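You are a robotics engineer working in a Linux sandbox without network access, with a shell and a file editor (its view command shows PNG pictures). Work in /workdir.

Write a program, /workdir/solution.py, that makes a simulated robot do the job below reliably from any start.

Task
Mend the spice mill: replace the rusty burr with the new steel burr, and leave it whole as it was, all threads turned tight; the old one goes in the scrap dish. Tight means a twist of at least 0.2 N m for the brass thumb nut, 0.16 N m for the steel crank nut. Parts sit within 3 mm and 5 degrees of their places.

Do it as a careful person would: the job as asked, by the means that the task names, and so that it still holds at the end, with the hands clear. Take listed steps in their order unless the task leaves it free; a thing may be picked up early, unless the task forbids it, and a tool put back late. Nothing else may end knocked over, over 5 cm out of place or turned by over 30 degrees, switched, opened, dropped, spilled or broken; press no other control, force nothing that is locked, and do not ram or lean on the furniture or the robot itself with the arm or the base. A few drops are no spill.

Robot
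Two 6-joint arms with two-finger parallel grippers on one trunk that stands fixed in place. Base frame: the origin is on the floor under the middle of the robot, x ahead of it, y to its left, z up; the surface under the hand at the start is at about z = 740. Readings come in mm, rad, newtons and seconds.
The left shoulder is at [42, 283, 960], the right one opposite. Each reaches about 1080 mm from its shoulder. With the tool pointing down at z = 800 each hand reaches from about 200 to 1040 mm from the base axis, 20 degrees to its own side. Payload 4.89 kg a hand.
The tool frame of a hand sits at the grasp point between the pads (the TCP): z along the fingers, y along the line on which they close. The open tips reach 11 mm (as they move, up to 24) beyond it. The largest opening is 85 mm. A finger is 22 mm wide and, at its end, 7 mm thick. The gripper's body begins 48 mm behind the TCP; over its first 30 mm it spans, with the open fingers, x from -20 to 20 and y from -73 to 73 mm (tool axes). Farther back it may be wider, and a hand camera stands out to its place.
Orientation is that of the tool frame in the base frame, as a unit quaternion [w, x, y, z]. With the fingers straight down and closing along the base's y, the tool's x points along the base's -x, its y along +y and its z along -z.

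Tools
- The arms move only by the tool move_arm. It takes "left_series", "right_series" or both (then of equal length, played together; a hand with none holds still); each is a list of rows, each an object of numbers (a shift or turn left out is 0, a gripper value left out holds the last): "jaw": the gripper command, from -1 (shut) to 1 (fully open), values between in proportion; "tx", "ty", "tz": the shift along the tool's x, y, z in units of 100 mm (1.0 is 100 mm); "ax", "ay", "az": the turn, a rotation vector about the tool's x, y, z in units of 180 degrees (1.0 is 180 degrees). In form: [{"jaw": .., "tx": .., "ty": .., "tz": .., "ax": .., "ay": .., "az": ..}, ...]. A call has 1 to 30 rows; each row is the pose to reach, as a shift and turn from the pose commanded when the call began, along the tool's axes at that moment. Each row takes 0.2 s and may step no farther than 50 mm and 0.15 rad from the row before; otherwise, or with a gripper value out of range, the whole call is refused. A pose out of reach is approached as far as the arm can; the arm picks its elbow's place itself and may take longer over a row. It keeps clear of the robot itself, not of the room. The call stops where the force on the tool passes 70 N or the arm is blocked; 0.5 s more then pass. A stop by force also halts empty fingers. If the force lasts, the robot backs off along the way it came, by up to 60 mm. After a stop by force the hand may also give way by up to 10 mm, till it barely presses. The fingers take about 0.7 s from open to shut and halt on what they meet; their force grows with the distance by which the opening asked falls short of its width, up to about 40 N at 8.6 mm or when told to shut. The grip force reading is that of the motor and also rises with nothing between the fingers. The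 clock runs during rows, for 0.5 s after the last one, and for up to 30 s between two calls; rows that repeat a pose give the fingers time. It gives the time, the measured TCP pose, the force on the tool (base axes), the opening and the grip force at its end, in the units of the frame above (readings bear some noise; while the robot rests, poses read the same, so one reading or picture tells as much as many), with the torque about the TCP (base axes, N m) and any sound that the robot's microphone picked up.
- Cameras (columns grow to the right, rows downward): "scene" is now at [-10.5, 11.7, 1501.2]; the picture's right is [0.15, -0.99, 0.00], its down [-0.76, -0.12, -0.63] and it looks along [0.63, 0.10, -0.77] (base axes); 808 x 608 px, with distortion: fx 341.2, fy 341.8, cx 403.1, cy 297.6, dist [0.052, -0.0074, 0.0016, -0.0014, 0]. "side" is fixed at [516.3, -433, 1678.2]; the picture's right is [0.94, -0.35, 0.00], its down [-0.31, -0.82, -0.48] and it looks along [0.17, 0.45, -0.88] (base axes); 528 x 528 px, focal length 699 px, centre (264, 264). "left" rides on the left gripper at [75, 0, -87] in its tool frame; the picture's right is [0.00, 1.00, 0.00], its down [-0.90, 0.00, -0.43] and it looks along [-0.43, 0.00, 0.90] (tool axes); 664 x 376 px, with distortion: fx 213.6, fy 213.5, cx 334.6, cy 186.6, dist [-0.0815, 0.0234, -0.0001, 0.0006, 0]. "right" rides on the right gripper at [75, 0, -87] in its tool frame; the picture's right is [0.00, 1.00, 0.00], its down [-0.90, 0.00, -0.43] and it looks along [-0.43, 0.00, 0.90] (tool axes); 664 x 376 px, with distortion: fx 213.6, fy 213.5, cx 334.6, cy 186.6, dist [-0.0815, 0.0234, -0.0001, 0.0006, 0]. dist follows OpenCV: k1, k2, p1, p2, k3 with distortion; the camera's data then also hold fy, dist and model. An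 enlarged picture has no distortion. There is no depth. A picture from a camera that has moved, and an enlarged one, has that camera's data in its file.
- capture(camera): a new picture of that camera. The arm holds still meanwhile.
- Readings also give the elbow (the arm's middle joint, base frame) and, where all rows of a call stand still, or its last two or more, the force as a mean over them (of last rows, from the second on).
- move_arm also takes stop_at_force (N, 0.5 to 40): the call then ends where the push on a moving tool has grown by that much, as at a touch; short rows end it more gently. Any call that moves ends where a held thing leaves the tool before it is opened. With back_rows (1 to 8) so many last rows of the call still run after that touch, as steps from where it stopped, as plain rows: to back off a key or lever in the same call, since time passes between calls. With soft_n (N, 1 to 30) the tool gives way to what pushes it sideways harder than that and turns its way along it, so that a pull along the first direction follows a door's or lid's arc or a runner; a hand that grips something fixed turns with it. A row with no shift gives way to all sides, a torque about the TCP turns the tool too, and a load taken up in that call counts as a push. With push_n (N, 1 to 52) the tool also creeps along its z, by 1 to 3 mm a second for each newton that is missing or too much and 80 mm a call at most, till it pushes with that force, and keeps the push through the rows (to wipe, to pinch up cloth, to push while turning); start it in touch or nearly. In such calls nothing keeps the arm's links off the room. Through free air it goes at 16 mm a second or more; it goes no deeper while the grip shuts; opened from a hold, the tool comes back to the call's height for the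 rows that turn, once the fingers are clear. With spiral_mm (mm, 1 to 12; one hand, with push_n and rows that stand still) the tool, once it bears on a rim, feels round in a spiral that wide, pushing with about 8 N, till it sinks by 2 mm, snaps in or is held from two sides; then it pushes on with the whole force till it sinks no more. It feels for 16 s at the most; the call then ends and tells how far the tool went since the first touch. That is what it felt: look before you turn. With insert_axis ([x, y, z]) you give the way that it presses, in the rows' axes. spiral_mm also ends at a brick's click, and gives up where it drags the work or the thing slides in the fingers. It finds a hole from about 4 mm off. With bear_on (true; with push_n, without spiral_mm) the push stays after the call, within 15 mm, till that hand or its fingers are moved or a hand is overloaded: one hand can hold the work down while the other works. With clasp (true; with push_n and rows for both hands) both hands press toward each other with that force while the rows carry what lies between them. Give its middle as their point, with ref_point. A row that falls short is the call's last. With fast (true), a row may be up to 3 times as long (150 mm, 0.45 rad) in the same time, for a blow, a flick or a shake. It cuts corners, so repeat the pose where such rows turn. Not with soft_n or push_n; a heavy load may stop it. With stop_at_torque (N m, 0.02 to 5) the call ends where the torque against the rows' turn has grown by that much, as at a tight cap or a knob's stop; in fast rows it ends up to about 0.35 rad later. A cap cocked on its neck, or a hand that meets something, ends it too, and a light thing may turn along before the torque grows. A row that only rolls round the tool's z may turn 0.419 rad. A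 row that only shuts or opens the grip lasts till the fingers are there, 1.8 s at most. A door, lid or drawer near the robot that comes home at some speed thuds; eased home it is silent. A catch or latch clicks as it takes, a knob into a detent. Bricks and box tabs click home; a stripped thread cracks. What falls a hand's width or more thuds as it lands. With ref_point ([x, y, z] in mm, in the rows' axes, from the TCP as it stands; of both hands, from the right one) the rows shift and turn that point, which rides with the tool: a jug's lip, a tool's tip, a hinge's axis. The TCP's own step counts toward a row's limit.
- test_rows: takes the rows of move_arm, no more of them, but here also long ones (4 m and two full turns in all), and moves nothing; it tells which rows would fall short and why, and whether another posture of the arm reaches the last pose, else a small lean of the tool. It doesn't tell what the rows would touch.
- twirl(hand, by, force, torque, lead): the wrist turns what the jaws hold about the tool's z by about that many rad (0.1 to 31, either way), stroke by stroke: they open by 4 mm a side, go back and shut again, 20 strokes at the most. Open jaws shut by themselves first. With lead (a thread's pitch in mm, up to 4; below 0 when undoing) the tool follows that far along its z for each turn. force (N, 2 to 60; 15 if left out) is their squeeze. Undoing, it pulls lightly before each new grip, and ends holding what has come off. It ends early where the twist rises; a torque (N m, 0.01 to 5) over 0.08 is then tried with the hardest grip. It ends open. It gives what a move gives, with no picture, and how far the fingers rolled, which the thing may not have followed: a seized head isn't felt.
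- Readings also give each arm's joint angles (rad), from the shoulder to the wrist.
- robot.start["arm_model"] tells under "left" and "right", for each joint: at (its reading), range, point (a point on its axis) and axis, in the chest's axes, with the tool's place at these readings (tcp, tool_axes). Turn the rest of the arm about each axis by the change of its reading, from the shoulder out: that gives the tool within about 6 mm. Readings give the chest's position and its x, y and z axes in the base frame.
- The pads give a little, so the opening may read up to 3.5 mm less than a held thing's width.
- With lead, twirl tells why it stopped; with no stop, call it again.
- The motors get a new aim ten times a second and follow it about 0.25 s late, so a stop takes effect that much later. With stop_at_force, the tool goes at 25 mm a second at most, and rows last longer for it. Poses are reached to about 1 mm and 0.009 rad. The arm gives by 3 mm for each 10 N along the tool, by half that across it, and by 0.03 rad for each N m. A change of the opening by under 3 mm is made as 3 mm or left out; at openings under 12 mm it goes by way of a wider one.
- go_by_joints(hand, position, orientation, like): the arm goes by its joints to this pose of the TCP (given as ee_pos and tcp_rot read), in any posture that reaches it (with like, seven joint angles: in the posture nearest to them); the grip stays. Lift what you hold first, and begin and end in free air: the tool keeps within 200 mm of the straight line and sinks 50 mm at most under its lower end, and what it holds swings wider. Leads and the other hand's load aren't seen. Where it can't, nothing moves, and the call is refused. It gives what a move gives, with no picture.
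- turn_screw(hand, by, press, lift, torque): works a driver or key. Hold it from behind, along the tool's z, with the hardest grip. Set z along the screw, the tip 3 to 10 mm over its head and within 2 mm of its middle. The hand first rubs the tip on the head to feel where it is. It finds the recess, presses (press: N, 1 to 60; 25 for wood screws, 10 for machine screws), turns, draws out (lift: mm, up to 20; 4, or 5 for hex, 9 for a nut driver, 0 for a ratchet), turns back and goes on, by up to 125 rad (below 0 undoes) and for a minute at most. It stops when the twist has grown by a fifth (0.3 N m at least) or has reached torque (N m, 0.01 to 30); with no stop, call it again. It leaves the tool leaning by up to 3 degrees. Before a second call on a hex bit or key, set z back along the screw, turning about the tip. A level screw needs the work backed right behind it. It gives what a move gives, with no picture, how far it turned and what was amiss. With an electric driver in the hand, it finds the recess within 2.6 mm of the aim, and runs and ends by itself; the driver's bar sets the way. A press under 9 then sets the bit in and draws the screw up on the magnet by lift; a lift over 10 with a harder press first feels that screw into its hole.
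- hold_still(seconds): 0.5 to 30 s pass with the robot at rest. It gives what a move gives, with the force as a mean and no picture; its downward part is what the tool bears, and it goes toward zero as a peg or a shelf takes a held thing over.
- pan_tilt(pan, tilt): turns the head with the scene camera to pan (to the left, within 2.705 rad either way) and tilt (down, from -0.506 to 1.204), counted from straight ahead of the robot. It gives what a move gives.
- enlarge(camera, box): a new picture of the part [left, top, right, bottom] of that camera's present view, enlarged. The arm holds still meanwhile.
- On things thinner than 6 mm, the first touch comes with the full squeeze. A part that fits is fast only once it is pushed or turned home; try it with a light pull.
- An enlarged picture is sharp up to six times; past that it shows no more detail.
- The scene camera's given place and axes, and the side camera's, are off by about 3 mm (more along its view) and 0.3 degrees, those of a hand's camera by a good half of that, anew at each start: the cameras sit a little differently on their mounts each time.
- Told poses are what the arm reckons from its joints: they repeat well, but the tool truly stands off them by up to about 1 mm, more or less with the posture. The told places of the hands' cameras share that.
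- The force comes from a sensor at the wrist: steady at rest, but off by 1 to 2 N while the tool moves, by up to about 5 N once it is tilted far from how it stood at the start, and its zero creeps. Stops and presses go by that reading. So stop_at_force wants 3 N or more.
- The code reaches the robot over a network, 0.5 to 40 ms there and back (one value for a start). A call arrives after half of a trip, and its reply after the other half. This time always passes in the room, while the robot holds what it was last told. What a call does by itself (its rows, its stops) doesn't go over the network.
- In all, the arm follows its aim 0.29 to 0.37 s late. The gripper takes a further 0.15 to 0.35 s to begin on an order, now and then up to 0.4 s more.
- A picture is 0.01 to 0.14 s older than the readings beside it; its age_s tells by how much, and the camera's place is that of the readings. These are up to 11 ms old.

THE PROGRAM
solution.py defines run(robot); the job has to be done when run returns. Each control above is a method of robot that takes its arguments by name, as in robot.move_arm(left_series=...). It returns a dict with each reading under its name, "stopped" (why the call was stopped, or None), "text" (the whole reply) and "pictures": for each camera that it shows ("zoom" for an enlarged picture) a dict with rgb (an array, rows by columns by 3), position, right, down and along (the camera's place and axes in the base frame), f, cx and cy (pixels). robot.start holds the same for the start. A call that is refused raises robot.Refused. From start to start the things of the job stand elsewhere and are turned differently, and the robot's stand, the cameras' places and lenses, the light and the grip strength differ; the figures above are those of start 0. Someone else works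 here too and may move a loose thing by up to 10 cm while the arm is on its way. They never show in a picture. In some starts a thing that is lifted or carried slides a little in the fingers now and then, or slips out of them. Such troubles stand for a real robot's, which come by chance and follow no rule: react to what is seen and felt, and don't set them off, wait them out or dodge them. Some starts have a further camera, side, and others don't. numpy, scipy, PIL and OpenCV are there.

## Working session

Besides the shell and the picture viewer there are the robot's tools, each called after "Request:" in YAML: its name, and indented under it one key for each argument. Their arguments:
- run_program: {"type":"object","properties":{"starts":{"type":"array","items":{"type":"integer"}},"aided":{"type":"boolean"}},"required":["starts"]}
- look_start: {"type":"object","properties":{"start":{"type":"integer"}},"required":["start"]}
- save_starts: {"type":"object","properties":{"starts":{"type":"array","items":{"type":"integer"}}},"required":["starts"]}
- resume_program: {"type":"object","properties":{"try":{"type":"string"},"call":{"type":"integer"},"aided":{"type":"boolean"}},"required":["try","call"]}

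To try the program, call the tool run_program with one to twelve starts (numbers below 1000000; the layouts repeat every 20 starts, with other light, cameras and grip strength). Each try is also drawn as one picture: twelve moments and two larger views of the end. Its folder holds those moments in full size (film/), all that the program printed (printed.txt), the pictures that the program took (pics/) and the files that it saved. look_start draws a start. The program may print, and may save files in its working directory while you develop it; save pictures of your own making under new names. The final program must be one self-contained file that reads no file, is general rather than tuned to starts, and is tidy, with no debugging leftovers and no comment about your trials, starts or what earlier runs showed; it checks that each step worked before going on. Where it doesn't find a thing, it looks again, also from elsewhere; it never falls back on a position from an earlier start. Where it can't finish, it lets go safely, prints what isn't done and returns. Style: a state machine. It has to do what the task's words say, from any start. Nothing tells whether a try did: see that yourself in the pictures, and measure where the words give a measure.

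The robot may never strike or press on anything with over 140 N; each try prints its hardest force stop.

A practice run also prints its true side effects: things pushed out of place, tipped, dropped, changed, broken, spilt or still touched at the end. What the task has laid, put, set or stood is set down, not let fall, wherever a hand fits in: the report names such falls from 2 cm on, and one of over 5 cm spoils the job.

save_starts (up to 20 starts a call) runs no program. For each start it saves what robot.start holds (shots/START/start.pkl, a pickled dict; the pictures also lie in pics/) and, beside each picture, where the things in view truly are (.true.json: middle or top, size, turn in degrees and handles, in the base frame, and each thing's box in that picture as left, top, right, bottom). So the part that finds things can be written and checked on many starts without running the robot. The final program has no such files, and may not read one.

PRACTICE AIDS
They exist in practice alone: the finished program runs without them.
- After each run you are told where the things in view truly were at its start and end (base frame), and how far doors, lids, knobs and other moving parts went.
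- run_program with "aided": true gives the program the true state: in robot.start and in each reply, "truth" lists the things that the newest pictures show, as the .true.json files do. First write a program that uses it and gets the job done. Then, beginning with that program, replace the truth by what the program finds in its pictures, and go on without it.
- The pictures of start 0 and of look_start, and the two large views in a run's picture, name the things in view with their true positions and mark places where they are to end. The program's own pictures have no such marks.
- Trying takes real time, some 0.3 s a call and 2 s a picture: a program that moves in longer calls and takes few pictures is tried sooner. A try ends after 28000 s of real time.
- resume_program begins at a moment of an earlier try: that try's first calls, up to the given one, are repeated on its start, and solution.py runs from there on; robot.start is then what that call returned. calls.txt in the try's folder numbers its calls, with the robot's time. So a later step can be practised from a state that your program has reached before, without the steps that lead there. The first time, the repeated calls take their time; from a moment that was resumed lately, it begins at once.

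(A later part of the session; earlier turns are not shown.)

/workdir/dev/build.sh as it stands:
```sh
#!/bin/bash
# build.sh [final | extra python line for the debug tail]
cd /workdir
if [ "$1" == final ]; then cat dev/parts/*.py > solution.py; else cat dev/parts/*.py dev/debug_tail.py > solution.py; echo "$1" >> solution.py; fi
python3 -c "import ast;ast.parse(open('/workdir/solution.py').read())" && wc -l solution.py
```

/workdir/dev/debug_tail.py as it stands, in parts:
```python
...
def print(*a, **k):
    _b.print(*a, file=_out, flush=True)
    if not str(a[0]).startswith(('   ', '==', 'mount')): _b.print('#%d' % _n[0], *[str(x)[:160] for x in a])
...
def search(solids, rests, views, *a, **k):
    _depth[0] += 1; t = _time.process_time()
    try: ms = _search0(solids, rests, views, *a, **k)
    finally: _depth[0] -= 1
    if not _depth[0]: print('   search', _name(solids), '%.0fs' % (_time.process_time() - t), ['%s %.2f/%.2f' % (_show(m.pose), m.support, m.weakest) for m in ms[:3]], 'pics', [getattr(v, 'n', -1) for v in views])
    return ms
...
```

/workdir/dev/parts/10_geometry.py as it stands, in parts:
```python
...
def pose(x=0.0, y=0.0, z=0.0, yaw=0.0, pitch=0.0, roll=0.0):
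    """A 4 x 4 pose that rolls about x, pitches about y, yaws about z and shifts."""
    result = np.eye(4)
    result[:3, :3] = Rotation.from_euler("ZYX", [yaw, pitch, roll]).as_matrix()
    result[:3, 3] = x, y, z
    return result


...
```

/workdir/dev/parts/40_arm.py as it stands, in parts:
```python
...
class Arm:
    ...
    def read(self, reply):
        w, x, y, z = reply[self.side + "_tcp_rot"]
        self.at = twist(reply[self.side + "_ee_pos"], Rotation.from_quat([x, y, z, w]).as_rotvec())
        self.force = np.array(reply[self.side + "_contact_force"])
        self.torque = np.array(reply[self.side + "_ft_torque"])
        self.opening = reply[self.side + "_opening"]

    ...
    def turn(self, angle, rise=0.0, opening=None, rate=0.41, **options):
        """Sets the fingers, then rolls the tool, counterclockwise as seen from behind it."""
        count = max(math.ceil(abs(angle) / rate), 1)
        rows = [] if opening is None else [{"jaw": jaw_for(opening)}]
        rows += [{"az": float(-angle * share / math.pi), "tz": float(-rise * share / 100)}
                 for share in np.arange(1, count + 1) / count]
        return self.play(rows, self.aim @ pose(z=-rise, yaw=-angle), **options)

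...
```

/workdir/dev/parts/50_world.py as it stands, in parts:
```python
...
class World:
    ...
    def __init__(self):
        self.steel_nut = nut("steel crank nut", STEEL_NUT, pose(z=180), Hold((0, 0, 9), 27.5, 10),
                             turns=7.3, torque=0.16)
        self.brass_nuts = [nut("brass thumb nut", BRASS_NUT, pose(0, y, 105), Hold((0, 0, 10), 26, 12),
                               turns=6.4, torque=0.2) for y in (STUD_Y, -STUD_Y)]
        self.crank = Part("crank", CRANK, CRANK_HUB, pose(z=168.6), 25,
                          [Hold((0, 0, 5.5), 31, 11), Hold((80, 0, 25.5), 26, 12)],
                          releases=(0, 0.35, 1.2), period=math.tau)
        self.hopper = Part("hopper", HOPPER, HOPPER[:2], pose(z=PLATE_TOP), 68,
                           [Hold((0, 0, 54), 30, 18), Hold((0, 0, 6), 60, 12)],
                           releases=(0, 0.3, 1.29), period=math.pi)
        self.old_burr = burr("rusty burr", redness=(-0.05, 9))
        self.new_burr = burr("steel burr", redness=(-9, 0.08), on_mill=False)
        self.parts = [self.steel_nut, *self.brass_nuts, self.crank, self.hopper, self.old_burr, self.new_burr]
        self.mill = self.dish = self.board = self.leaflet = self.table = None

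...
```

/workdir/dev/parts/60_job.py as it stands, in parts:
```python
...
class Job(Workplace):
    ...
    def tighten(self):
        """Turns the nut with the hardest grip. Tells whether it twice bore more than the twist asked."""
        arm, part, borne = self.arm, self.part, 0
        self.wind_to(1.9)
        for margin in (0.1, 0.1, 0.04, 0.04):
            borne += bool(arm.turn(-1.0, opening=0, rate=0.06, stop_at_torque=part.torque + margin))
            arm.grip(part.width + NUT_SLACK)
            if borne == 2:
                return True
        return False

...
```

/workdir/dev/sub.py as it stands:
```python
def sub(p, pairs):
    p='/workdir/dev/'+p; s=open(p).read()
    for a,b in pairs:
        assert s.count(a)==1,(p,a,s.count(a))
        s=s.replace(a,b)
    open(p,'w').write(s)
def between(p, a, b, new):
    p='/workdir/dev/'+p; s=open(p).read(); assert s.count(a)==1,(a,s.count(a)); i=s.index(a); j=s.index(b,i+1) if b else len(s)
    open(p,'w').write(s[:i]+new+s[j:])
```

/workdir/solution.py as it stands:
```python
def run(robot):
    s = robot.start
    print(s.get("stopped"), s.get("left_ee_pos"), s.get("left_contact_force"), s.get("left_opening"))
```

Request:
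resume_program:
  try: "046_start85"
  call: 212

```text
start 85: the program ran to its end; ended at 536 s after 0 calls; force stops 1, the hardest at 70 N; side effects: none; picture: runs/050_start85/film.png
truly, at the start (base frame, mm): wooden spice mill middle [531.0, 49.0, 836.0], turned -66.0 degrees; steel burr middle [686.0, 281.0, 782.0], turned -130.0 degrees; copper hopper middle [531.0, 49.0, 873.0], turned -21.0 degrees; mill crank middle [517.0, 13.0, 925.0], turned -111.0 degrees; brass thumb nut middle [454.0, 79.0, 853.0], turned -66.0 degrees; brass thumb nut middle [607.0, 20.0, 853.0], turned -66.0 degrees; steel crank nut middle [531.0, 49.0, 927.0], turned -66.0 degrees; rusty burr middle [531.0, 49.0, 880.0], turned -111.0 degrees; spice scrap top [649.0, -164.0, 744.0], turned -125.0 degrees; scrap dish middle [649.0, -164.0, 752.0], turned -125.0 degrees; spice mill drawer middle [509.0, 39.0, 774.0], slid to 0.0 (shut 0.0, open 70.0)
truly, at the end (base frame, mm): wooden spice mill middle [531.0, 50.0, 836.0], turned -66.0 degrees; steel burr middle [532.0, 50.0, 880.0], turned -111.0 degrees; copper hopper middle [532.0, 49.0, 873.0], turned -21.0 degrees; mill crank middle [520.0, 390.0, 758.0], turned 11.0 degrees; brass thumb nut middle [519.0, 316.0, 748.0], turned -49.0 degrees; brass thumb nut middle [608.0, 20.0, 858.0], turned -39.0 degrees; steel crank nut middle [565.0, 255.0, 747.0], turned -172.0 degrees; rusty burr middle [645.0, -163.0, 782.0], turned -22.0 degrees; spice scrap top [649.0, -164.0, 744.0], turned -125.0 degrees; spice mill drawer middle [509.0, 40.0, 774.0], slid to 0.0 (shut 0.0, open 70.0); scrap dish middle [649.0, -164.0, 752.0], turned -125.0 degrees; spice mill leaflet middle [894.0, 64.0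, 873.0], turned -83.0 degrees; spare part board middle [688.0, 359.0, 750.0], turned -103.0 degrees
truly, parts that move: spice mill drawer slides from 0 (shut) to 70 (open) mm: 0 at the start, 0 to 0 on the way, 0 at the end
None [609.0, 20.0, 875.9] [-1.4, 0.0, 0.2] 34.8
```

Request:
resume_program:
  try: "046_start85"
  call: 191

```text
start 85: the program ran to its end; ended at 500 s after 0 calls; force stops 1, the hardest at 70 N; side effects: spice hopper is still touched; picture: runs/051_start85/film.png
truly, at the start (base frame, mm): wooden spice mill middle [531.0, 49.0, 836.0], turned -66.0 degrees; steel burr middle [686.0, 281.0, 782.0], turned -130.0 degrees; copper hopper middle [531.0, 49.0, 873.0], turned -21.0 degrees; mill crank middle [517.0, 13.0, 925.0], turned -111.0 degrees; brass thumb nut middle [454.0, 79.0, 853.0], turned -66.0 degrees; brass thumb nut middle [607.0, 20.0, 853.0], turned -66.0 degrees; steel crank nut middle [531.0, 49.0, 927.0], turned -66.0 degrees; rusty burr middle [531.0, 49.0, 880.0], turned -111.0 degrees; spice scrap top [649.0, -164.0, 744.0], turned -125.0 degrees; scrap dish middle [649.0, -164.0, 752.0], turned -125.0 degrees; spice mill drawer middle [509.0, 39.0, 774.0], slid to 0.0 (shut 0.0, open 70.0)
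truly, at the end (base frame, mm): wooden spice mill middle [531.0, 50.0, 836.0], turned -66.0 degrees; steel burr middle [532.0, 50.0, 880.0], turned -111.0 degrees; copper hopper middle [532.0, 49.0, 890.0], turned -19.0 degrees; mill crank middle [520.0, 390.0, 758.0], turned 11.0 degrees; brass thumb nut middle [519.0, 316.0, 748.0], turned -49.0 degrees; brass thumb nut middle [684.0, 195.0, 748.0], turned -74.0 degrees; steel crank nut middle [565.0, 255.0, 747.0], turned -172.0 degrees; rusty burr middle [645.0, -163.0, 782.0], turned -22.0 degrees; spice scrap top [649.0, -164.0, 744.0], turned -125.0 degrees; spice mill drawer middle [509.0, 40.0, 774.0], slid to 0.0 (shut 0.0, open 70.0); scrap dish middle [649.0, -164.0, 752.0], turned -125.0 degrees; spice mill leaflet middle [894.0, 64.0, 873.0], turned -83.0 degrees; spare part board middle [688.0, 359.0, 750.0], turned -103.0 degrees
truly, parts that move: spice mill drawer slides from 0 (shut) to 70 (open) mm: 0 at the start, 0 to 0 on the way, 0 at the end
stopped in row 18 (left hand): the force on the tool changed by as much as was asked; the commanded pose now lies on the row's line, as far along as the tool got [531.4, 48.5, 930.9] [-1.2, 0.3, -2.1] 30.0
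```

Request:
resume_program:
  try: "046_start85"
  call: 190

```text
start 85: the program ran to its end; ended at 496 s after 0 calls; force stops 1, the hardest at 70 N; side effects: spice hopper is still touched; picture: runs/052_start85/film.png
truly, at the start (base frame, mm): wooden spice mill middle [531.0, 49.0, 836.0], turned -66.0 degrees; steel burr middle [686.0, 281.0, 782.0], turned -130.0 degrees; copper hopper middle [531.0, 49.0, 873.0], turned -21.0 degrees; mill crank middle [517.0, 13.0, 925.0], turned -111.0 degrees; brass thumb nut middle [454.0, 79.0, 853.0], turned -66.0 degrees; brass thumb nut middle [607.0, 20.0, 853.0], turned -66.0 degrees; steel crank nut middle [531.0, 49.0, 927.0], turned -66.0 degrees; rusty burr middle [531.0, 49.0, 880.0], turned -111.0 degrees; spice scrap top [649.0, -164.0, 744.0], turned -125.0 degrees; scrap dish middle [649.0, -164.0, 752.0], turned -125.0 degrees; spice mill drawer middle [509.0, 39.0, 774.0], slid to 0.0 (shut 0.0, open 70.0)
truly, at the end (base frame, mm): wooden spice mill middle [531.0, 50.0, 836.0], turned -66.0 degrees; steel burr middle [532.0, 50.0, 880.0], turned -111.0 degrees; copper hopper middle [531.0, 49.0, 970.0], turned -21.0 degrees; mill crank middle [520.0, 390.0, 758.0], turned 11.0 degrees; brass thumb nut middle [519.0, 316.0, 748.0], turned -49.0 degrees; brass thumb nut middle [684.0, 195.0, 748.0], turned -74.0 degrees; steel crank nut middle [565.0, 255.0, 747.0], turned -172.0 degrees; rusty burr middle [645.0, -163.0, 782.0], turned -22.0 degrees; spice scrap top [649.0, -164.0, 744.0], turned -125.0 degrees; spice mill drawer middle [509.0, 40.0, 774.0], slid to 0.0 (shut 0.0, open 70.0); scrap dish middle [649.0, -164.0, 752.0], turned -125.0 degrees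; spice mill leaflet middle [894.0, 64.0, 873.0], turned -83.0 degrees; spare part board middle [688.0, 359.0, 750.0], turned -103.0 degrees
truly, parts that move: spice mill drawer slides from 0 (shut) to 70 (open) mm: 0 at the start, 0 to 0 on the way, 0 at the end
None [531.0, 48.2, 1009.0] [-1.0, -0.2, -2.2] 30.0
```

Request:
resume_program:
  try: "046_start85"
  call: 184

```text
start 85: the program ran to its end; ended at 485 s after 0 calls; force stops 0; side effects: spice hopper is still touched; picture: runs/053_start85/film.png
truly, at the start (base frame, mm): wooden spice mill middle [531.0, 49.0, 836.0], turned -66.0 degrees; steel burr middle [686.0, 281.0, 782.0], turned -130.0 degrees; copper hopper middle [531.0, 49.0, 873.0], turned -21.0 degrees; mill crank middle [517.0, 13.0, 925.0], turned -111.0 degrees; brass thumb nut middle [454.0, 79.0, 853.0], turned -66.0 degrees; brass thumb nut middle [607.0, 20.0, 853.0], turned -66.0 degrees; steel crank nut middle [531.0, 49.0, 927.0], turned -66.0 degrees; rusty burr middle [531.0, 49.0, 880.0], turned -111.0 degrees; spice scrap top [649.0, -164.0, 744.0], turned -125.0 degrees; scrap dish middle [649.0, -164.0, 752.0], turned -125.0 degrees; spice mill drawer middle [509.0, 39.0, 774.0], slid to 0.0 (shut 0.0, open 70.0)
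truly, at the end (base frame, mm): wooden spice mill middle [531.0, 50.0, 836.0], turned -66.0 degrees; steel burr middle [532.0, 50.0, 880.0], turned -111.0 degrees; copper hopper middle [880.0, 404.0, 771.0], turned 56.0 degrees; mill crank middle [520.0, 390.0, 758.0], turned 11.0 degrees; brass thumb nut middle [519.0, 316.0, 748.0], turned -49.0 degrees; brass thumb nut middle [684.0, 195.0, 748.0], turned -74.0 degrees; steel crank nut middle [565.0, 255.0, 747.0], turned -172.0 degrees; rusty burr middle [645.0, -163.0, 782.0], turned -22.0 degrees; spice scrap top [649.0, -164.0, 744.0], turned -125.0 degrees; spare part board middle [688.0, 359.0, 750.0], turned -103.0 degrees; striped t-shirt middle [724.0, 626.0, 771.0], its own corners (two of the hem, then the upper outer ends) [[758.0, 598.0, 742.0], [700.0, 609.0, 741.0], [638.0, 594.0, 741.0], [772.0, 663.0, 741.0]], the middle of its top edge [660.0, 645.0, 759.0], 20% lying open; spice mill leaflet middle [894.0, 64.0, 873.0], turned -83.0 degrees
truly, parts that move: spice mill drawer slides from 0 (shut) to 70 (open) mm: 0 at the start, 0 to 0 on the way, 0 at the end
None [881.6, 405.0, 808.6] [-2.0, 0.2, 1.1] 45.6
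```

Request:
resume_program:
  try: "046_start85"
  call: 185

```text
start 85: the program ran to its end; ended at 487 s after 0 calls; force stops 1, the hardest at 70 N; side effects: spice hopper is still touched; picture: runs/054_start85/film.png
truly, at the start (base frame, mm): wooden spice mill middle [531.0, 49.0, 836.0], turned -66.0 degrees; steel burr middle [686.0, 281.0, 782.0], turned -130.0 degrees; copper hopper middle [531.0, 49.0, 873.0], turned -21.0 degrees; mill crank middle [517.0, 13.0, 925.0], turned -111.0 degrees; brass thumb nut middle [454.0, 79.0, 853.0], turned -66.0 degrees; brass thumb nut middle [607.0, 20.0, 853.0], turned -66.0 degrees; steel crank nut middle [531.0, 49.0, 927.0], turned -66.0 degrees; rusty burr middle [531.0, 49.0, 880.0], turned -111.0 degrees; spice scrap top [649.0, -164.0, 744.0], turned -125.0 degrees; scrap dish middle [649.0, -164.0, 752.0], turned -125.0 degrees; spice mill drawer middle [509.0, 39.0, 774.0], slid to 0.0 (shut 0.0, open 70.0)
truly, at the end (base frame, mm): wooden spice mill middle [531.0, 50.0, 836.0], turned -66.0 degrees; steel burr middle [532.0, 50.0, 880.0], turned -111.0 degrees; copper hopper middle [881.0, 405.0, 771.0], turned 56.0 degrees; mill crank middle [520.0, 390.0, 758.0], turned 11.0 degrees; brass thumb nut middle [519.0, 316.0, 748.0], turned -49.0 degrees; brass thumb nut middle [684.0, 195.0, 748.0], turned -74.0 degrees; steel crank nut middle [565.0, 255.0, 747.0], turned -172.0 degrees; rusty burr middle [645.0, -163.0, 782.0], turned -22.0 degrees; spice scrap top [649.0, -164.0, 744.0], turned -125.0 degrees; spare part board middle [688.0, 359.0, 750.0], turned -103.0 degrees; striped t-shirt middle [724.0, 626.0, 771.0], its own corners (two of the hem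, then the upper outer ends) [[758.0, 598.0, 742.0], [700.0, 609.0, 741.0], [638.0, 594.0, 741.0], [772.0, 663.0, 741.0]], the middle of its top edge [660.0, 645.0, 759.0], 20% lying open; spice mill leaflet middle [894.0, 64.0, 873.0], turned -83.0 degrees
truly, parts that move: spice mill drawer slides from 0 (shut) to 70 (open) mm: 0 at the start, 0 to 0 on the way, 0 at the end
stopped in row 1 (left hand): the force on the tool passed its limit at 70 N (the readings are from after the stop); the commanded pose is now the measured one [881.7, 404.5, 810.5] [-2.2, -0.1, 1.4] 30.0
```

```bash
cd /workdir; python3 - <<'EOF'
import glob,re,collections,numpy as np
D=collections.defaultdict(list)
for f in sorted(glob.glob('runs/0[34]?_start*/debug.txt')):
    L=open(f).read().split('\n')
    for i,l in enumerate(L):
        if 'passed its limit' in l: print('STOP',f,[x for x in L[:i] if x.startswith('==')][-1][:40],l[:130])
        m=re.match(r'== PICK (.*) #',l)
        if m:
            g=re.search(r'\(([-\d. ]+) y.* t([\d.]+)\).*F \[(.*?)\]',L[i+1])
            if g:
                z=float(g.group(1).split()[2]); F=[float(x) for x in g.group(3).split()]
                D[m.group(1),'table' if z<850 else 'mill'].append(F[2])
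for k,v in sorted(D.items()): print(k,len(v),np.percentile(v,[0,10,50,90,100]).round(1))
EOF
grep -l "passed its limit" runs/0[0-2]?_start*/debug.txt 2>/dev/null | while read f; do echo $f; grep -h -B30 "passed its limit" $f | grep -E "^==|passed" | tail -2 | cut -c1-150; done | head -30
```

```text
('brass thumb nut', 'table') 136 [-1.  -0.1  0.6  1.4  4.1]
('crank', 'mill') 49 [-0.4 -0.2  0.4  0.9  1.4]
('crank', 'table') 74 [-0.9 -0.1  0.6  1.3  2.6]
('hopper', 'mill') 52 [0.3 1.1 4.1 5.3 5.7]
('hopper', 'table') 55 [0.  0.6 2.8 4.7 6.5]
('rusty burr', 'mill') 54 [-0.5 -0.1  0.3  1.   1.7]
('steel burr', 'table') 64 [-0.6 -0.2  0.5  1.3  2.1]
('steel crank nut', 'mill') 1 [0. 0. 0. 0. 0.]
('steel crank nut', 'table') 66 [-1.  -0.2  0.4  1.3  2.3]
runs/024_start8/debug.txt
   #270 728s l rows 2  (450.9 158.8 809.5 y-121.5 t38.1) w -2.22 F [-2.1 -1.3  5.3] Tz -0.13 op 41.2 row 2 (left hand): the force on the tool passed i
brass thumb nut: the left arm was stopped: stopped in row 2 (left hand): the force on the tool passed its limit at 70 N (the readings are from after t
runs/027_start18/debug.txt
== SET_DOWN crank #361 955s cpu 291
   #364 961s l rows 12 {'stop_at_for': 4.0} (394.6 363.6 765.2 y-101.6 t7.4) w -2.10 F [-1.1 -0.1  3.3] Tz 0.00 op 24.4 row 12 (left hand): the force 
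runs/029_start33/debug.txt
== SCREW_ON brass thumb nut #259 631s cpu 120
   #285 717s l rows 11  (355.9 158.3 869.6 y11.3 t0.2) w 0.58 F [-0.7  0.7 -0.8] Tz -0.02 op 35.3 row 8 (left hand): the force on the tool passed its 
```

```bash
cd /workdir && python3 - <<'EOF'
import glob,re,collections,numpy as np
R=[]
def parse(l):
    g=re.search(r'\(([-\d. ]+) y.* t([\d.]+)\).*F \[(.*?)\].* op ([\d.]+)(.*)',l)
    return g and (float(g.group(1).split()[2]), float(g.group(3).split()[2]), float(g.group(4)), 'row' in g.group(5))
for f in sorted(glob.glob('runs/0[34]?_start*/debug.txt')):
    L=open(f).read().split('\n')
    for i,l in enumerate(L):
        if l.startswith('== PICK hopper'):
            a,b=parse(L[i-1]),parse(L[i+1])
            if a and b and b[2]>25:
                base=740 if a[0]<850 else 842
                R.append((base,a[0]-base,b[0]-base,a[1],b[1],a[2],a[3]))
R=np.array(R,float)
for base in (740,842):
    r=R[R[:,0]==base]; print(base,len(r))
    for k,n in enumerate(['z before','z after','F before','F after','op','stopped'],1): print('  ',n,np.percentile(r[:,k],[0,10,50,90,100]).round(1))
    print('  corr',np.polyfit(r[:,1],r[:,4]-r[:,3],1))
EOF
```

```text
740 54
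   z before [49.8 67.5 68.1 68.5 68.9]
   z after [49.2 68.5 69.  69.4 70. ]
   F before [-1.1 -0.2  0.5  1.2  2.4]
   F after [0.  0.6 2.9 4.7 6.5]
   op [44.8 45.1 45.2 45.6 45.6]
   stopped [0. 0. 0. 0. 0.]
  corr [ 0.11339585 -5.40059261]
842 52
   z before [67.2 67.7 68.1 68.4 80.3]
   z after [67.8 68.5 69.  69.4 81.1]
   F before [-0.6 -0.2  0.3  0.9  2.2]
   F after [0.3 1.1 4.1 5.3 5.7]
   op [44.7 44.8 45.1 45.2 45.6]
   stopped [0. 0. 0. 0. 0.]
  corr [-0.05697385  6.99483136]
```

```bash
cd /workdir/dev && python3 - <<'EOF'
exec(open('/workdir/dev/sub.py').read())
sub('parts/50_world.py', [('pose(z=PLATE_TOP), 68,', 'pose(z=PLATE_TOP), 71,')])
sub('parts/60_job.py', [('''            borne += bool(arm.turn(-1.0, opening=0, rate=0.06, stop_at_torque=part.torque + margin))
''', '''            stop = arm.turn(-1.0, opening=0, rate=0.06, stop_at_torque=part.torque + margin)
            borne += "torque" in (stop or "")
''')])
EOF
cd /workdir; python3 - <<'EOF'
import glob,re,collections,numpy as np
D=collections.defaultdict(list)
for f in sorted(glob.glob('runs/04[05]_start*/debug.txt')):
    st=None
    for l in open(f):
        if l.startswith('=='): st=re.match(r'== (\S+) (.*) #',l).groups()
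        g=re.search(r"rows (\d+) (\{.*?\})? ?\(.*F \[(.*?)\]",l)
        if g:
            F=np.array([float(x) for x in g.group(3).split()])
            kind=re.sub(r"[^a-z_ ]","",g.group(2) or ('grip' if g.group(1)=='1' else 'plain'))[:24].strip()
            D[st[0],st[1].split()[-1] if 'nut' not in st[1] else st[1].split()[0],kind].append((np.hypot(*F[:2]),abs(F[2])))
for k,v in sorted(D.items()):
    v=np.array(v)
    if v.max()>5: print(k,len(v),'side',np.percentile(v[:,0],[50,90,100]).round(1),'z',np.percentile(v[:,1],[50,90,100]).round(1))
EOF
```

```text
('FIT_IN', 'burr', 'push_n') 1 side [5.4 5.4 5.4] z [1.7 1.7 1.7]
('FIT_IN', 'burr', 'push_n  spiral_mm') 5 side [4.  5.3 6. ] z [2.3 3.6 4.1]
('FIT_IN', 'steel', 'push_n  spiral_mm') 1 side [3.9 3.9 3.9] z [8.3 8.3 8.3]
('PICK', 'hopper', 'grip') 57 side [1.  2.2 3.7] z [3.5 5.  6.5]
('SCREW_ON', 'brass', 'grip') 196 side [0.6 3.4 6.3] z [0.3 0.8 1.5]
('SCREW_ON', 'brass', 'push_n  stop_at_tor') 48 side [3.7 6.3 7.7] z [2.4 3.7 4.8]
('SCREW_ON', 'brass', 'stop_at_tor') 389 side [ 1.6  4.3 11. ] z [0.4 1.  2.9]
('SCREW_ON', 'steel', 'push_n  stop_at_tor') 24 side [3.6 6.4 6.7] z [2.6 3.4 4.5]
('SCREW_ON', 'steel', 'stop_at_tor') 196 side [2.5 5.2 8.9] z [0.3 0.8 1.4]
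('UNSCREW', 'brass', 'plain') 395 side [0.6 3.4 8.8] z [0.3 0.8 2.6]
('UNSCREW', 'brass', 'stop_at_tor') 251 side [1.5 3.8 7.6] z [0.4 0.9 3.7]
('UNSCREW', 'steel', 'plain') 219 side [0.5 3.3 7. ] z [0.3 0.7 3.5]
('UNSCREW', 'steel', 'stop_at_for') 51 side [0.5 1.9 6.1] z [0.8 1.3 2. ]
('UNSCREW', 'steel', 'stop_at_tor') 148 side [2.4 4.2 6.6] z [0.5 2.5 3.5]
```

```bash
cd /workdir && dev/build.sh
```

```text
2274 solution.py
```

Request:
run_program:
  starts: [87,88,89,90,91,92,93,94,95,96,97,98]

```text
start 87: the program ran to its end; ended at 851 s after 331 calls; force stops 0; side effects: none; picture: runs/055_start87/film.png
truly, at the start (base frame, mm): wooden spice mill middle [477.0, 116.0, 836.0], turned -151.0 degrees; steel burr middle [681.0, 408.0, 786.0], turned -46.0 degrees; copper hopper middle [477.0, 116.0, 873.0], turned -106.0 degrees; mill crank middle [440.0, 127.0, 925.0], turned 164.0 degrees; brass thumb nut middle [500.0, 195.0, 853.0], turned -151.0 degrees; brass thumb nut middle [454.0, 38.0, 853.0], turned -151.0 degrees; steel crank nut middle [477.0, 116.0, 927.0], turned -151.0 degrees; rusty burr middle [477.0, 116.0, 880.0], turned 164.0 degrees; spice scrap top [683.0, -99.0, 744.0], turned -86.0 degrees; spare part board middle [640.0, 427.0, 750.0], turned -102.0 degrees; spice mill drawer middle [465.0, 137.0, 774.0], slid to 0.0 (shut 0.0, open 70.0)
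truly, at the end (base frame, mm): wooden spice mill middle [478.0, 117.0, 836.0], turned -153.0 degrees; steel burr middle [478.0, 116.0, 880.0], turned -20.0 degrees; copper hopper middle [479.0, 116.0, 873.0], turned -108.0 degrees; mill crank middle [442.0, 129.0, 925.0], turned 160.0 degrees; brass thumb nut middle [503.0, 195.0, 853.0], turned 156.0 degrees; brass thumb nut middle [454.0, 38.0, 853.0], turned -176.0 degrees; steel crank nut middle [478.0, 117.0, 927.0], turned 124.0 degrees; rusty burr middle [683.0, -97.0, 782.0], turned 69.0 degrees; spice scrap top [683.0, -99.0, 744.0], turned -86.0 degrees
truly, parts that move: spice mill drawer slides from 0 (shut) to 70 (open) mm: 0 at the start, 0 to 0 on the way, 0 at the end
#331 The mill is mended.
#331 END real 1502s sim 851s

start 88: the program ran to its end; ended at 916 s after 349 calls; force stops 0; side effects: none; picture: runs/055_start88/film.png
truly, at the start (base frame, mm): wooden spice mill middle [601.0, 231.0, 836.0], turned -98.0 degrees; steel burr middle [544.0, 519.0, 778.0], turned -140.0 degrees; copper hopper middle [601.0, 231.0, 873.0], turned -53.0 degrees; mill crank middle [570.0, 208.0, 925.0], turned -143.0 degrees; brass thumb nut middle [551.0, 297.0, 853.0], turned -98.0 degrees; brass thumb nut middle [651.0, 166.0, 853.0], turned -98.0 degrees; steel crank nut middle [601.0, 231.0, 927.0], turned -98.0 degrees; rusty burr middle [601.0, 231.0, 880.0], turned -143.0 degrees; spice scrap top [638.0, -32.0, 744.0], turned -99.0 degrees; spare part board middle [602.0, 409.0, 750.0], turned -74.0 degrees
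truly, at the end (base frame, mm): wooden spice mill middle [603.0, 231.0, 836.0], turned -98.0 degrees; steel burr middle [604.0, 231.0, 880.0], turned 126.0 degrees; copper hopper middle [603.0, 231.0, 873.0], turned -54.0 degrees; mill crank middle [572.0, 208.0, 925.0], turned -144.0 degrees; brass thumb nut middle [554.0, 297.0, 853.0], turned -166.0 degrees; brass thumb nut middle [652.0, 165.0, 853.0], turned -165.0 degrees; steel crank nut middle [603.0, 231.0, 927.0], turned 176.0 degrees; rusty burr middle [637.0, -34.0, 782.0], turned -89.0 degrees; spice scrap top [638.0, -32.0, 744.0], turned -99.0 degrees
truly, parts that move: spice mill drawer slides from 0 (shut) to 70 (open) mm: 0 at the start, 0 to 0 on the way, 0 at the end
#199 brass thumb nut: the fingers shut to 0 mm, not on the part
#349 The mill is mended.
#349 END real 1597s sim 916s

start 89: the program ran to its end; ended at 824 s after 322 calls; force stops 0; side effects: none; picture: runs/055_start89/film.png
truly, at the start (base frame, mm): wooden spice mill middle [432.0, 5.0, 836.0], turned -116.0 degrees; steel burr middle [608.0, 369.0, 778.0], turned -11.0 degrees; copper hopper middle [432.0, 5.0, 873.0], turned -71.0 degrees; mill crank middle [396.0, -8.0, 925.0], turned -161.0 degrees; brass thumb nut middle [406.0, 83.0, 853.0], turned -116.0 degrees; brass thumb nut middle [459.0, -72.0, 853.0], turned -116.0 degrees; steel crank nut middle [432.0, 5.0, 927.0], turned -116.0 degrees; rusty burr middle [432.0, 5.0, 880.0], turned -161.0 degrees; spice scrap top [558.0, -203.0, 744.0], turned -93.0 degrees; scrap dish middle [558.0, -203.0, 752.0], turned -93.0 degrees; spare part board middle [574.0, 233.0, 750.0], turned -55.0 degrees; spice mill drawer middle [411.0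, 16.0, 774.0], slid to 0.0 (shut 0.0, open 70.0)
truly, at the end (base frame, mm): wooden spice mill middle [432.0, 6.0, 836.0], turned -116.0 degrees; steel burr middle [432.0, 6.0, 880.0], turned 107.0 degrees; copper hopper middle [432.0, 5.0, 873.0], turned -71.0 degrees; mill crank middle [395.0, -6.0, 925.0], turned -163.0 degrees; brass thumb nut middle [405.0, 83.0, 853.0], turned 160.0 degrees; brass thumb nut middle [459.0, -72.0, 853.0], turned -138.0 degrees; steel crank nut middle [432.0, 6.0, 927.0], turned 175.0 degrees; rusty burr middle [556.0, -205.0, 782.0], turned 33.0 degrees; spice scrap top [558.0, -203.0, 744.0], turned -93.0 degrees; striped t-shirt middle [624.0, 626.0, 771.0], its own corners (two of the hem, then the upper outer ends) [[658.0, 598.0, 742.0], [600.0, 609.0, 741.0], [538.0, 594.0, 741.0], [672.0, 663.0, 741.0]], the middle of its top edge [560.0, 645.0, 759.0], 20% lying open
truly, parts that move: spice mill drawer slides from 0 (shut) to 70 (open) mm: 0 at the start, 0 to 0 on the way, 0 at the end
#322 The mill is mended.
#322 END real 1491s sim 824s

start 90: the program ran to its end; ended at 846 s after 328 calls; force stops 0; side effects: none; picture: runs/055_start90/film.png
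truly, at the start (base frame, mm): wooden spice mill middle [626.0, 115.0, 836.0], turned -137.0 degrees; steel burr middle [649.0, 474.0, 786.0], turned 121.0 degrees; copper hopper middle [626.0, 115.0, 873.0], turned -92.0 degrees; mill crank middle [587.0, 117.0, 925.0], turned 178.0 degrees; brass thumb nut middle [629.0, 197.0, 853.0], turned -137.0 degrees; brass thumb nut middle [623.0, 33.0, 853.0], turned -137.0 degrees; steel crank nut middle [626.0, 115.0, 927.0], turned -137.0 degrees; rusty burr middle [626.0, 115.0, 880.0], turned 178.0 degrees; spice scrap top [673.0, -90.0, 744.0], turned -99.0 degrees; spice mill drawer middle [610.0, 133.0, 774.0], slid to 0.0 (shut 0.0, open 70.0)
truly, at the end (base frame, mm): wooden spice mill middle [628.0, 115.0, 836.0], turned -138.0 degrees; steel burr middle [628.0, 115.0, 880.0], turned 177.0 degrees; copper hopper middle [628.0, 115.0, 873.0], turned -93.0 degrees; mill crank middle [589.0, 118.0, 925.0], turned 177.0 degrees; brass thumb nut middle [632.0, 197.0, 853.0], turned 156.0 degrees; brass thumb nut middle [623.0, 33.0, 853.0], turned 166.0 degrees; steel crank nut middle [628.0, 115.0, 927.0], turned 166.0 degrees; rusty burr middle [671.0, -87.0, 782.0], turned 71.0 degrees; spice scrap top [673.0, -90.0, 744.0], turned -99.0 degrees; spare part board middle [618.0, 442.0, 750.0], turned -68.0 degrees
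truly, parts that move: spice mill drawer slides from 0 (shut) to 70 (open) mm: 0 at the start, 0 to 0 on the way, 0 at the end
#328 The mill is mended.
#328 END real 1498s sim 846s

start 91: the program ran to its end; ended at 890 s after 336 calls; force stops 0; side effects: none; picture: runs/055_start91/film.png
truly, at the start (base frame, mm): wooden spice mill middle [480.0, -1.0, 836.0], turned -116.0 degrees; steel burr middle [624.0, 373.0, 786.0], turned 69.0 degrees; copper hopper middle [480.0, -1.0, 873.0], turned -71.0 degrees; mill crank middle [444.0, -14.0, 925.0], turned -161.0 degrees; brass thumb nut middle [454.0, 76.0, 853.0], turned -116.0 degrees; brass thumb nut middle [507.0, -79.0, 853.0], turned -116.0 degrees; steel crank nut middle [480.0, -1.0, 927.0], turned -116.0 degrees; rusty burr middle [480.0, -1.0, 880.0], turned -161.0 degrees; spice scrap top [648.0, -153.0, 744.0], turned -90.0 degrees; spare part board middle [626.0, 314.0, 750.0], turned -116.0 degrees; scrap dish middle [648.0, -153.0, 752.0], turned -90.0 degrees; spice mill drawer middle [459.0, 9.0, 774.0], slid to 0.0 (shut 0.0, open 70.0)
truly, at the end (base frame, mm): wooden spice mill middle [478.0, -1.0, 836.0], turned -115.0 degrees; steel burr middle [478.0, -1.0, 880.0], turned -159.0 degrees; copper hopper middle [479.0, -1.0, 873.0], turned -70.0 degrees; mill crank middle [442.0, -15.0, 925.0], turned -159.0 degrees; brass thumb nut middle [451.0, 76.0, 853.0], turned -128.0 degrees; brass thumb nut middle [506.0, -78.0, 853.0], turned 133.0 degrees; steel crank nut middle [478.0, -1.0, 927.0], turned 177.0 degrees; rusty burr middle [640.0, -149.0, 782.0], turned 36.0 degrees; spice scrap top [648.0, -153.0, 744.0], turned -90.0 degrees
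truly, parts that move: spice mill drawer slides from 0 (shut) to 70 (open) mm: 0 at the start, 0 to 0 on the way, 0 at the end
#94 brass thumb nut: it slipped out of the fingers
#336 The mill is mended.
#336 END real 1573s sim 890s

start 92: the program ran to its end; ended at 913 s after 348 calls; force stops 0; side effects: none; picture: runs/055_start92/film.png
truly, at the start (base frame, mm): wooden spice mill middle [427.0, 118.0, 836.0], turned -97.0 degrees; steel burr middle [523.0, 328.0, 786.0], turned 159.0 degrees; copper hopper middle [427.0, 118.0, 873.0], turned -52.0 degrees; mill crank middle [397.0, 94.0, 925.0], turned -142.0 degrees; brass thumb nut middle [376.0, 183.0, 853.0], turned -97.0 degrees; brass thumb nut middle [478.0, 54.0, 853.0], turned -97.0 degrees; steel crank nut middle [427.0, 118.0, 927.0], turned -97.0 degrees; rusty burr middle [427.0, 118.0, 880.0], turned -142.0 degrees; spice scrap top [554.0, -60.0, 744.0], turned -94.0 degrees; scrap dish middle [554.0, -60.0, 752.0], turned -94.0 degrees; spice mill drawer middle [403.0, 121.0, 774.0], slid to 0.0 (shut 0.0, open 70.0)
truly, at the end (base frame, mm): wooden spice mill middle [428.0, 119.0, 836.0], turned -97.0 degrees; steel burr middle [429.0, 118.0, 880.0], turned -52.0 degrees; copper hopper middle [428.0, 118.0, 873.0], turned -52.0 degrees; mill crank middle [398.0, 94.0, 925.0], turned -142.0 degrees; brass thumb nut middle [378.0, 183.0, 853.0], turned -146.0 degrees; brass thumb nut middle [479.0, 54.0, 853.0], turned -139.0 degrees; steel crank nut middle [428.0, 119.0, 927.0], turned -176.0 degrees; rusty burr middle [553.0, -61.0, 782.0], turned 61.0 degrees; spice scrap top [554.0, -60.0, 744.0], turned -94.0 degrees; striped t-shirt middle [624.0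, 726.0, 771.0], its own corners (two of the hem, then the upper outer ends) [[658.0, 698.0, 742.0], [600.0, 709.0, 741.0], [538.0, 694.0, 741.0], [672.0, 763.0, 741.0]], the middle of its top edge [560.0, 745.0, 759.0], 20% lying open
truly, parts that move: spice mill drawer slides from 0 (shut) to 70 (open) mm: 0 at the start, 0 to 0 on the way, 0 at the end
#348 The mill is mended.
#348 END real 1596s sim 913s

start 93: the program ran to its end; ended at 899 s after 341 calls; force stops 0; side effects: none; picture: runs/055_start93/film.png
truly, at the start (base frame, mm): wooden spice mill middle [368.0, 77.0, 836.0], turned -126.0 degrees; steel burr middle [491.0, 376.0, 786.0], turned -145.0 degrees; copper hopper middle [368.0, 77.0, 873.0], turned -81.0 degrees; mill crank middle [329.0, 71.0, 925.0], turned -171.0 degrees; brass thumb nut middle [355.0, 158.0, 853.0], turned -126.0 degrees; brass thumb nut middle [380.0, -4.0, 853.0], turned -126.0 degrees; steel crank nut middle [368.0, 77.0, 927.0], turned -126.0 degrees; rusty burr middle [368.0, 77.0, 880.0], turned -171.0 degrees; spice scrap top [479.0, -132.0, 744.0], turned -63.0 degrees; scrap dish middle [479.0, -132.0, 752.0], turned -63.0 degrees; spice mill leaflet middle [725.0, 112.0, 873.0], turned -74.0 degrees
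truly, at the end (base frame, mm): wooden spice mill middle [368.0, 77.0, 836.0], turned -127.0 degrees; steel burr middle [369.0, 77.0, 880.0], turned 9.0 degrees; copper hopper middle [369.0, 76.0, 873.0], turned -82.0 degrees; mill crank middle [330.0, 71.0, 925.0], turned -171.0 degrees; brass thumb nut middle [356.0, 158.0, 853.0], turned -144.0 degrees; brass thumb nut middle [381.0, -4.0, 853.0], turned -179.0 degrees; steel crank nut middle [368.0, 77.0, 927.0], turned 178.0 degrees; rusty burr middle [480.0, -131.0, 782.0], turned -31.0 degrees; spice scrap top [479.0, -132.0, 744.0], turned -63.0 degrees; striped t-shirt middle [574.0, 676.0, 771.0], its own corners (two of the hem, then the upper outer ends) [[608.0, 648.0, 742.0], [550.0, 659.0, 741.0], [488.0, 644.0, 741.0], [622.0, 713.0, 741.0]], the middle of its top edge [510.0, 695.0, 759.0], 20% lying open
truly, parts that move: spice mill drawer slides from 0 (shut) to 70 (open) mm: 0 at the start, 0 to 0 on the way, 0 at the end
#341 The mill is mended.
#341 END real 1545s sim 899s

start 94: the program ran to its end; ended at 869 s after 345 calls; force stops 0; side effects: none; picture: runs/055_start94/film.png
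truly, at the start (base frame, mm): wooden spice mill middle [362.0, 219.0, 836.0], turned -83.0 degrees; steel burr middle [558.0, 327.0, 786.0], turned -30.0 degrees; copper hopper middle [362.0, 219.0, 873.0], turned -38.0 degrees; mill crank middle [339.0, 188.0, 925.0], turned -128.0 degrees; brass thumb nut middle [298.0, 269.0, 853.0], turned -83.0 degrees; brass thumb nut middle [427.0, 169.0, 853.0], turned -83.0 degrees; steel crank nut middle [362.0, 219.0, 927.0], turned -83.0 degrees; rusty burr middle [362.0, 219.0, 880.0], turned -128.0 degrees; spice scrap top [550.0, -209.0, 744.0], turned -64.0 degrees; spice mill drawer middle [339.0, 216.0, 774.0], slid to 0.0 (shut 0.0, open 70.0); spare part board middle [527.0, 303.0, 750.0], turned -77.0 degrees; spice mill leaflet middle [793.0, -41.0, 873.0], turned -91.0 degrees
truly, at the end (base frame, mm): wooden spice mill middle [363.0, 220.0, 836.0], turned -83.0 degrees; steel burr middle [363.0, 221.0, 880.0], turned -129.0 degrees; copper hopper middle [363.0, 220.0, 873.0], turned -39.0 degrees; mill crank middle [338.0, 191.0, 925.0], turned -129.0 degrees; brass thumb nut middle [298.0, 271.0, 853.0], turned -135.0 degrees; brass thumb nut middle [427.0, 170.0, 853.0], turned -153.0 degrees; steel crank nut middle [363.0, 220.0, 927.0], turned -157.0 degrees; rusty burr middle [549.0, -211.0, 782.0], turned -53.0 degrees; spice scrap top [550.0, -209.0, 744.0], turned -64.0 degrees; striped t-shirt middle [624.0, 626.0, 771.0], its own corners (two of the hem, then the upper outer ends) [[658.0, 598.0, 742.0], [600.0, 609.0, 741.0], [538.0, 594.0, 741.0], [672.0, 663.0, 741.0]], the middle of its top edge [560.0, 645.0, 759.0], 20% lying open
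truly, parts that move: spice mill drawer slides from 0 (shut) to 70 (open) mm: 0 at the start, 0 to 0 on the way, 0 at the end
#281 steel crank nut: the fingers shut to 0 mm, not on the part
#345 The mill is mended.
#345 END real 1609s sim 869s

start 95: the program ran to its end; ended at 947 s after 363 calls; force stops 0; side effects: none; picture: runs/055_start95/film.png
truly, at the start (base frame, mm): wooden spice mill middle [506.0, 4.0, 836.0], turned -103.0 degrees; steel burr middle [758.0, 301.0, 753.0], turned -78.0 degrees; copper hopper middle [506.0, 4.0, 873.0], turned -58.0 degrees; mill crank middle [473.0, -17.0, 925.0], turned -148.0 degrees; brass thumb nut middle [462.0, 73.0, 853.0], turned -103.0 degrees; brass thumb nut middle [550.0, -65.0, 853.0], turned -103.0 degrees; steel crank nut middle [506.0, 4.0, 927.0], turned -103.0 degrees; rusty burr middle [506.0, 4.0, 880.0], turned -148.0 degrees; spice scrap top [672.0, -141.0, 744.0], turned -85.0 degrees; spare part board middle [649.0, 295.0, 750.0], turned -85.0 degrees; spice mill drawer middle [483.0, 10.0, 774.0], slid to 0.0 (shut 0.0, open 70.0)
truly, at the end (base frame, mm): wooden spice mill middle [506.0, 4.0, 836.0], turned -103.0 degrees; steel burr middle [507.0, 3.0, 880.0], turned 120.0 degrees; copper hopper middle [507.0, 3.0, 873.0], turned -59.0 degrees; mill crank middle [473.0, -16.0, 925.0], turned -150.0 degrees; brass thumb nut middle [463.0, 73.0, 853.0], turned 175.0 degrees; brass thumb nut middle [550.0, -66.0, 853.0], turned -142.0 degrees; steel crank nut middle [506.0, 4.0, 927.0], turned -141.0 degrees; rusty burr middle [671.0, -142.0, 782.0], turned 43.0 degrees; spice scrap top [672.0, -141.0, 744.0], turned -85.0 degrees
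truly, parts that move: spice mill drawer slides from 0 (shut) to 70 (open) mm: 0 at the start, 0 to 0 on the way, 0 at the end
#363 The mill is mended.
#363 END real 1576s sim 947s

start 96: the program ran to its end; ended at 856 s after 350 calls; force stops 0; side effects: none; picture: runs/055_start96/film.png
truly, at the start (base frame, mm): wooden spice mill middle [514.0, -48.0, 836.0], turned -71.0 degrees; steel burr middle [614.0, 252.0, 782.0], turned -55.0 degrees; copper hopper middle [514.0, -48.0, 873.0], turned -26.0 degrees; mill crank middle [497.0, -83.0, 925.0], turned -116.0 degrees; brass thumb nut middle [440.0, -13.0, 853.0], turned -71.0 degrees; brass thumb nut middle [588.0, -84.0, 853.0], turned -71.0 degrees; steel crank nut middle [514.0, -48.0, 927.0], turned -71.0 degrees; rusty burr middle [514.0, -48.0, 880.0], turned -116.0 degrees; spice scrap top [648.0, -257.0, 744.0], turned -86.0 degrees; scrap dish middle [648.0, -257.0, 752.0], turned -86.0 degrees; spare part board middle [667.0, 308.0, 750.0], turned -118.0 degrees; spice mill drawer middle [491.0, -56.0, 774.0], slid to 0.0 (shut 0.0, open 70.0)
truly, at the end (base frame, mm): wooden spice mill middle [515.0, -48.0, 836.0], turned -71.0 degrees; steel burr middle [514.0, -48.0, 880.0], turned -115.0 degrees; copper hopper middle [515.0, -48.0, 873.0], turned -26.0 degrees; mill crank middle [498.0, -83.0, 925.0], turned -115.0 degrees; brass thumb nut middle [441.0, -13.0, 853.0], turned -165.0 degrees; brass thumb nut middle [589.0, -83.0, 853.0], turned -108.0 degrees; steel crank nut middle [515.0, -48.0, 927.0], turned 176.0 degrees; rusty burr middle [648.0, -255.0, 782.0], turned -74.0 degrees; spice scrap top [648.0, -257.0, 744.0], turned -86.0 degrees
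truly, parts that move: spice mill drawer slides from 0 (shut) to 70 (open) mm: 0 at the start, 0 to 0 on the way, 0 at the end
#350 The mill is mended.
#350 END real 1459s sim 856s

start 97: the program ran to its end; ended at 848 s after 331 calls; force stops 0; side effects: none; picture: runs/055_start97/film.png
truly, at the start (base frame, mm): wooden spice mill middle [425.0, 87.0, 836.0], turned -84.0 degrees; steel burr middle [610.0, 375.0, 786.0], turned -76.0 degrees; copper hopper middle [425.0, 87.0, 873.0], turned -39.0 degrees; mill crank middle [401.0, 56.0, 925.0], turned -129.0 degrees; brass thumb nut middle [361.0, 138.0, 853.0], turned -84.0 degrees; brass thumb nut middle [489.0, 35.0, 853.0], turned -84.0 degrees; steel crank nut middle [425.0, 87.0, 927.0], turned -84.0 degrees; rusty burr middle [425.0, 87.0, 880.0], turned -129.0 degrees; spice scrap top [584.0, -130.0, 744.0], turned -121.0 degrees; spice mill drawer middle [401.0, 84.0, 774.0], slid to 0.0 (shut 0.0, open 70.0); scrap dish middle [584.0, -130.0, 752.0], turned -121.0 degrees
truly, at the end (base frame, mm): wooden spice mill middle [429.0, 85.0, 836.0], turned -86.0 degrees; steel burr middle [430.0, 85.0, 880.0], turned 49.0 degrees; copper hopper middle [430.0, 85.0, 873.0], turned -42.0 degrees; mill crank middle [404.0, 56.0, 925.0], turned -131.0 degrees; brass thumb nut middle [368.0, 140.0, 853.0], turned -147.0 degrees; brass thumb nut middle [491.0, 31.0, 853.0], turned -143.0 degrees; steel crank nut middle [429.0, 85.0, 927.0], turned -159.0 degrees; rusty burr middle [586.0, -133.0, 782.0], turned 50.0 degrees; spice scrap top [584.0, -130.0, 744.0], turned -121.0 degrees; striped t-shirt middle [674.0, 676.0, 771.0], its own corners (two of the hem, then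 the upper outer ends) [[708.0, 648.0, 742.0], [650.0, 659.0, 741.0], [588.0, 644.0, 741.0], [722.0, 713.0, 741.0]], the middle of its top edge [610.0, 695.0, 759.0], 20% lying open
truly, parts that move: spice mill drawer slides from 0 (shut) to 70 (open) mm: 0 at the start, 0 to 0 on the way, 0 at the end
#331 The mill is mended.
#331 END real 1511s sim 848s

start 98: the program ran to its end; ended at 839 s after 328 calls; force stops 0; side effects: none; picture: runs/055_start98/film.png
truly, at the start (base frame, mm): wooden spice mill middle [484.0, 88.0, 836.0], turned -76.0 degrees; steel burr middle [553.0, 266.0, 786.0], turned -178.0 degrees; copper hopper middle [484.0, 88.0, 873.0], turned -31.0 degrees; mill crank middle [464.0, 54.0, 925.0], turned -121.0 degrees; brass thumb nut middle [413.0, 130.0, 853.0], turned -76.0 degrees; brass thumb nut middle [555.0, 46.0, 853.0], turned -76.0 degrees; steel crank nut middle [484.0, 88.0, 927.0], turned -76.0 degrees; rusty burr middle [484.0, 88.0, 880.0], turned -121.0 degrees; spice scrap top [533.0, -148.0, 744.0], turned -102.0 degrees; scrap dish middle [533.0, -148.0, 752.0], turned -102.0 degrees; spice mill leaflet middle [776.0, 39.0, 873.0], turned -89.0 degrees; spice mill drawer middle [461.0, 82.0, 774.0], slid to 0.0 (shut 0.0, open 70.0); spare part board middle [554.0, 302.0, 750.0], turned -99.0 degrees
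truly, at the end (base frame, mm): wooden spice mill middle [484.0, 89.0, 836.0], turned -76.0 degrees; steel burr middle [485.0, 89.0, 880.0], turned -32.0 degrees; copper hopper middle [484.0, 88.0, 873.0], turned -31.0 degrees; mill crank middle [464.0, 56.0, 925.0], turned -122.0 degrees; brass thumb nut middle [414.0, 131.0, 853.0], turned -130.0 degrees; brass thumb nut middle [554.0, 47.0, 853.0], turned -100.0 degrees; steel crank nut middle [484.0, 89.0, 927.0], turned -172.0 degrees; rusty burr middle [535.0, -148.0, 782.0], turned 46.0 degrees; spice scrap top [533.0, -148.0, 744.0], turned -102.0 degrees; striped t-shirt middle [624.0, 626.0, 771.0], its own corners (two of the hem, then the upper outer ends) [[658.0, 598.0, 742.0], [600.0, 609.0, 741.0], [538.0, 594.0, 741.0], [672.0, 663.0, 741.0]], the middle of its top edge [560.0, 645.0, 759.0], 20% lying open
truly, parts that move: spice mill drawer slides from 0 (shut) to 70 (open) mm: 0 at the start, 0 to 0 on the way, 0 at the end
#328 The mill is mended.
#328 END real 1501s sim 839s
```

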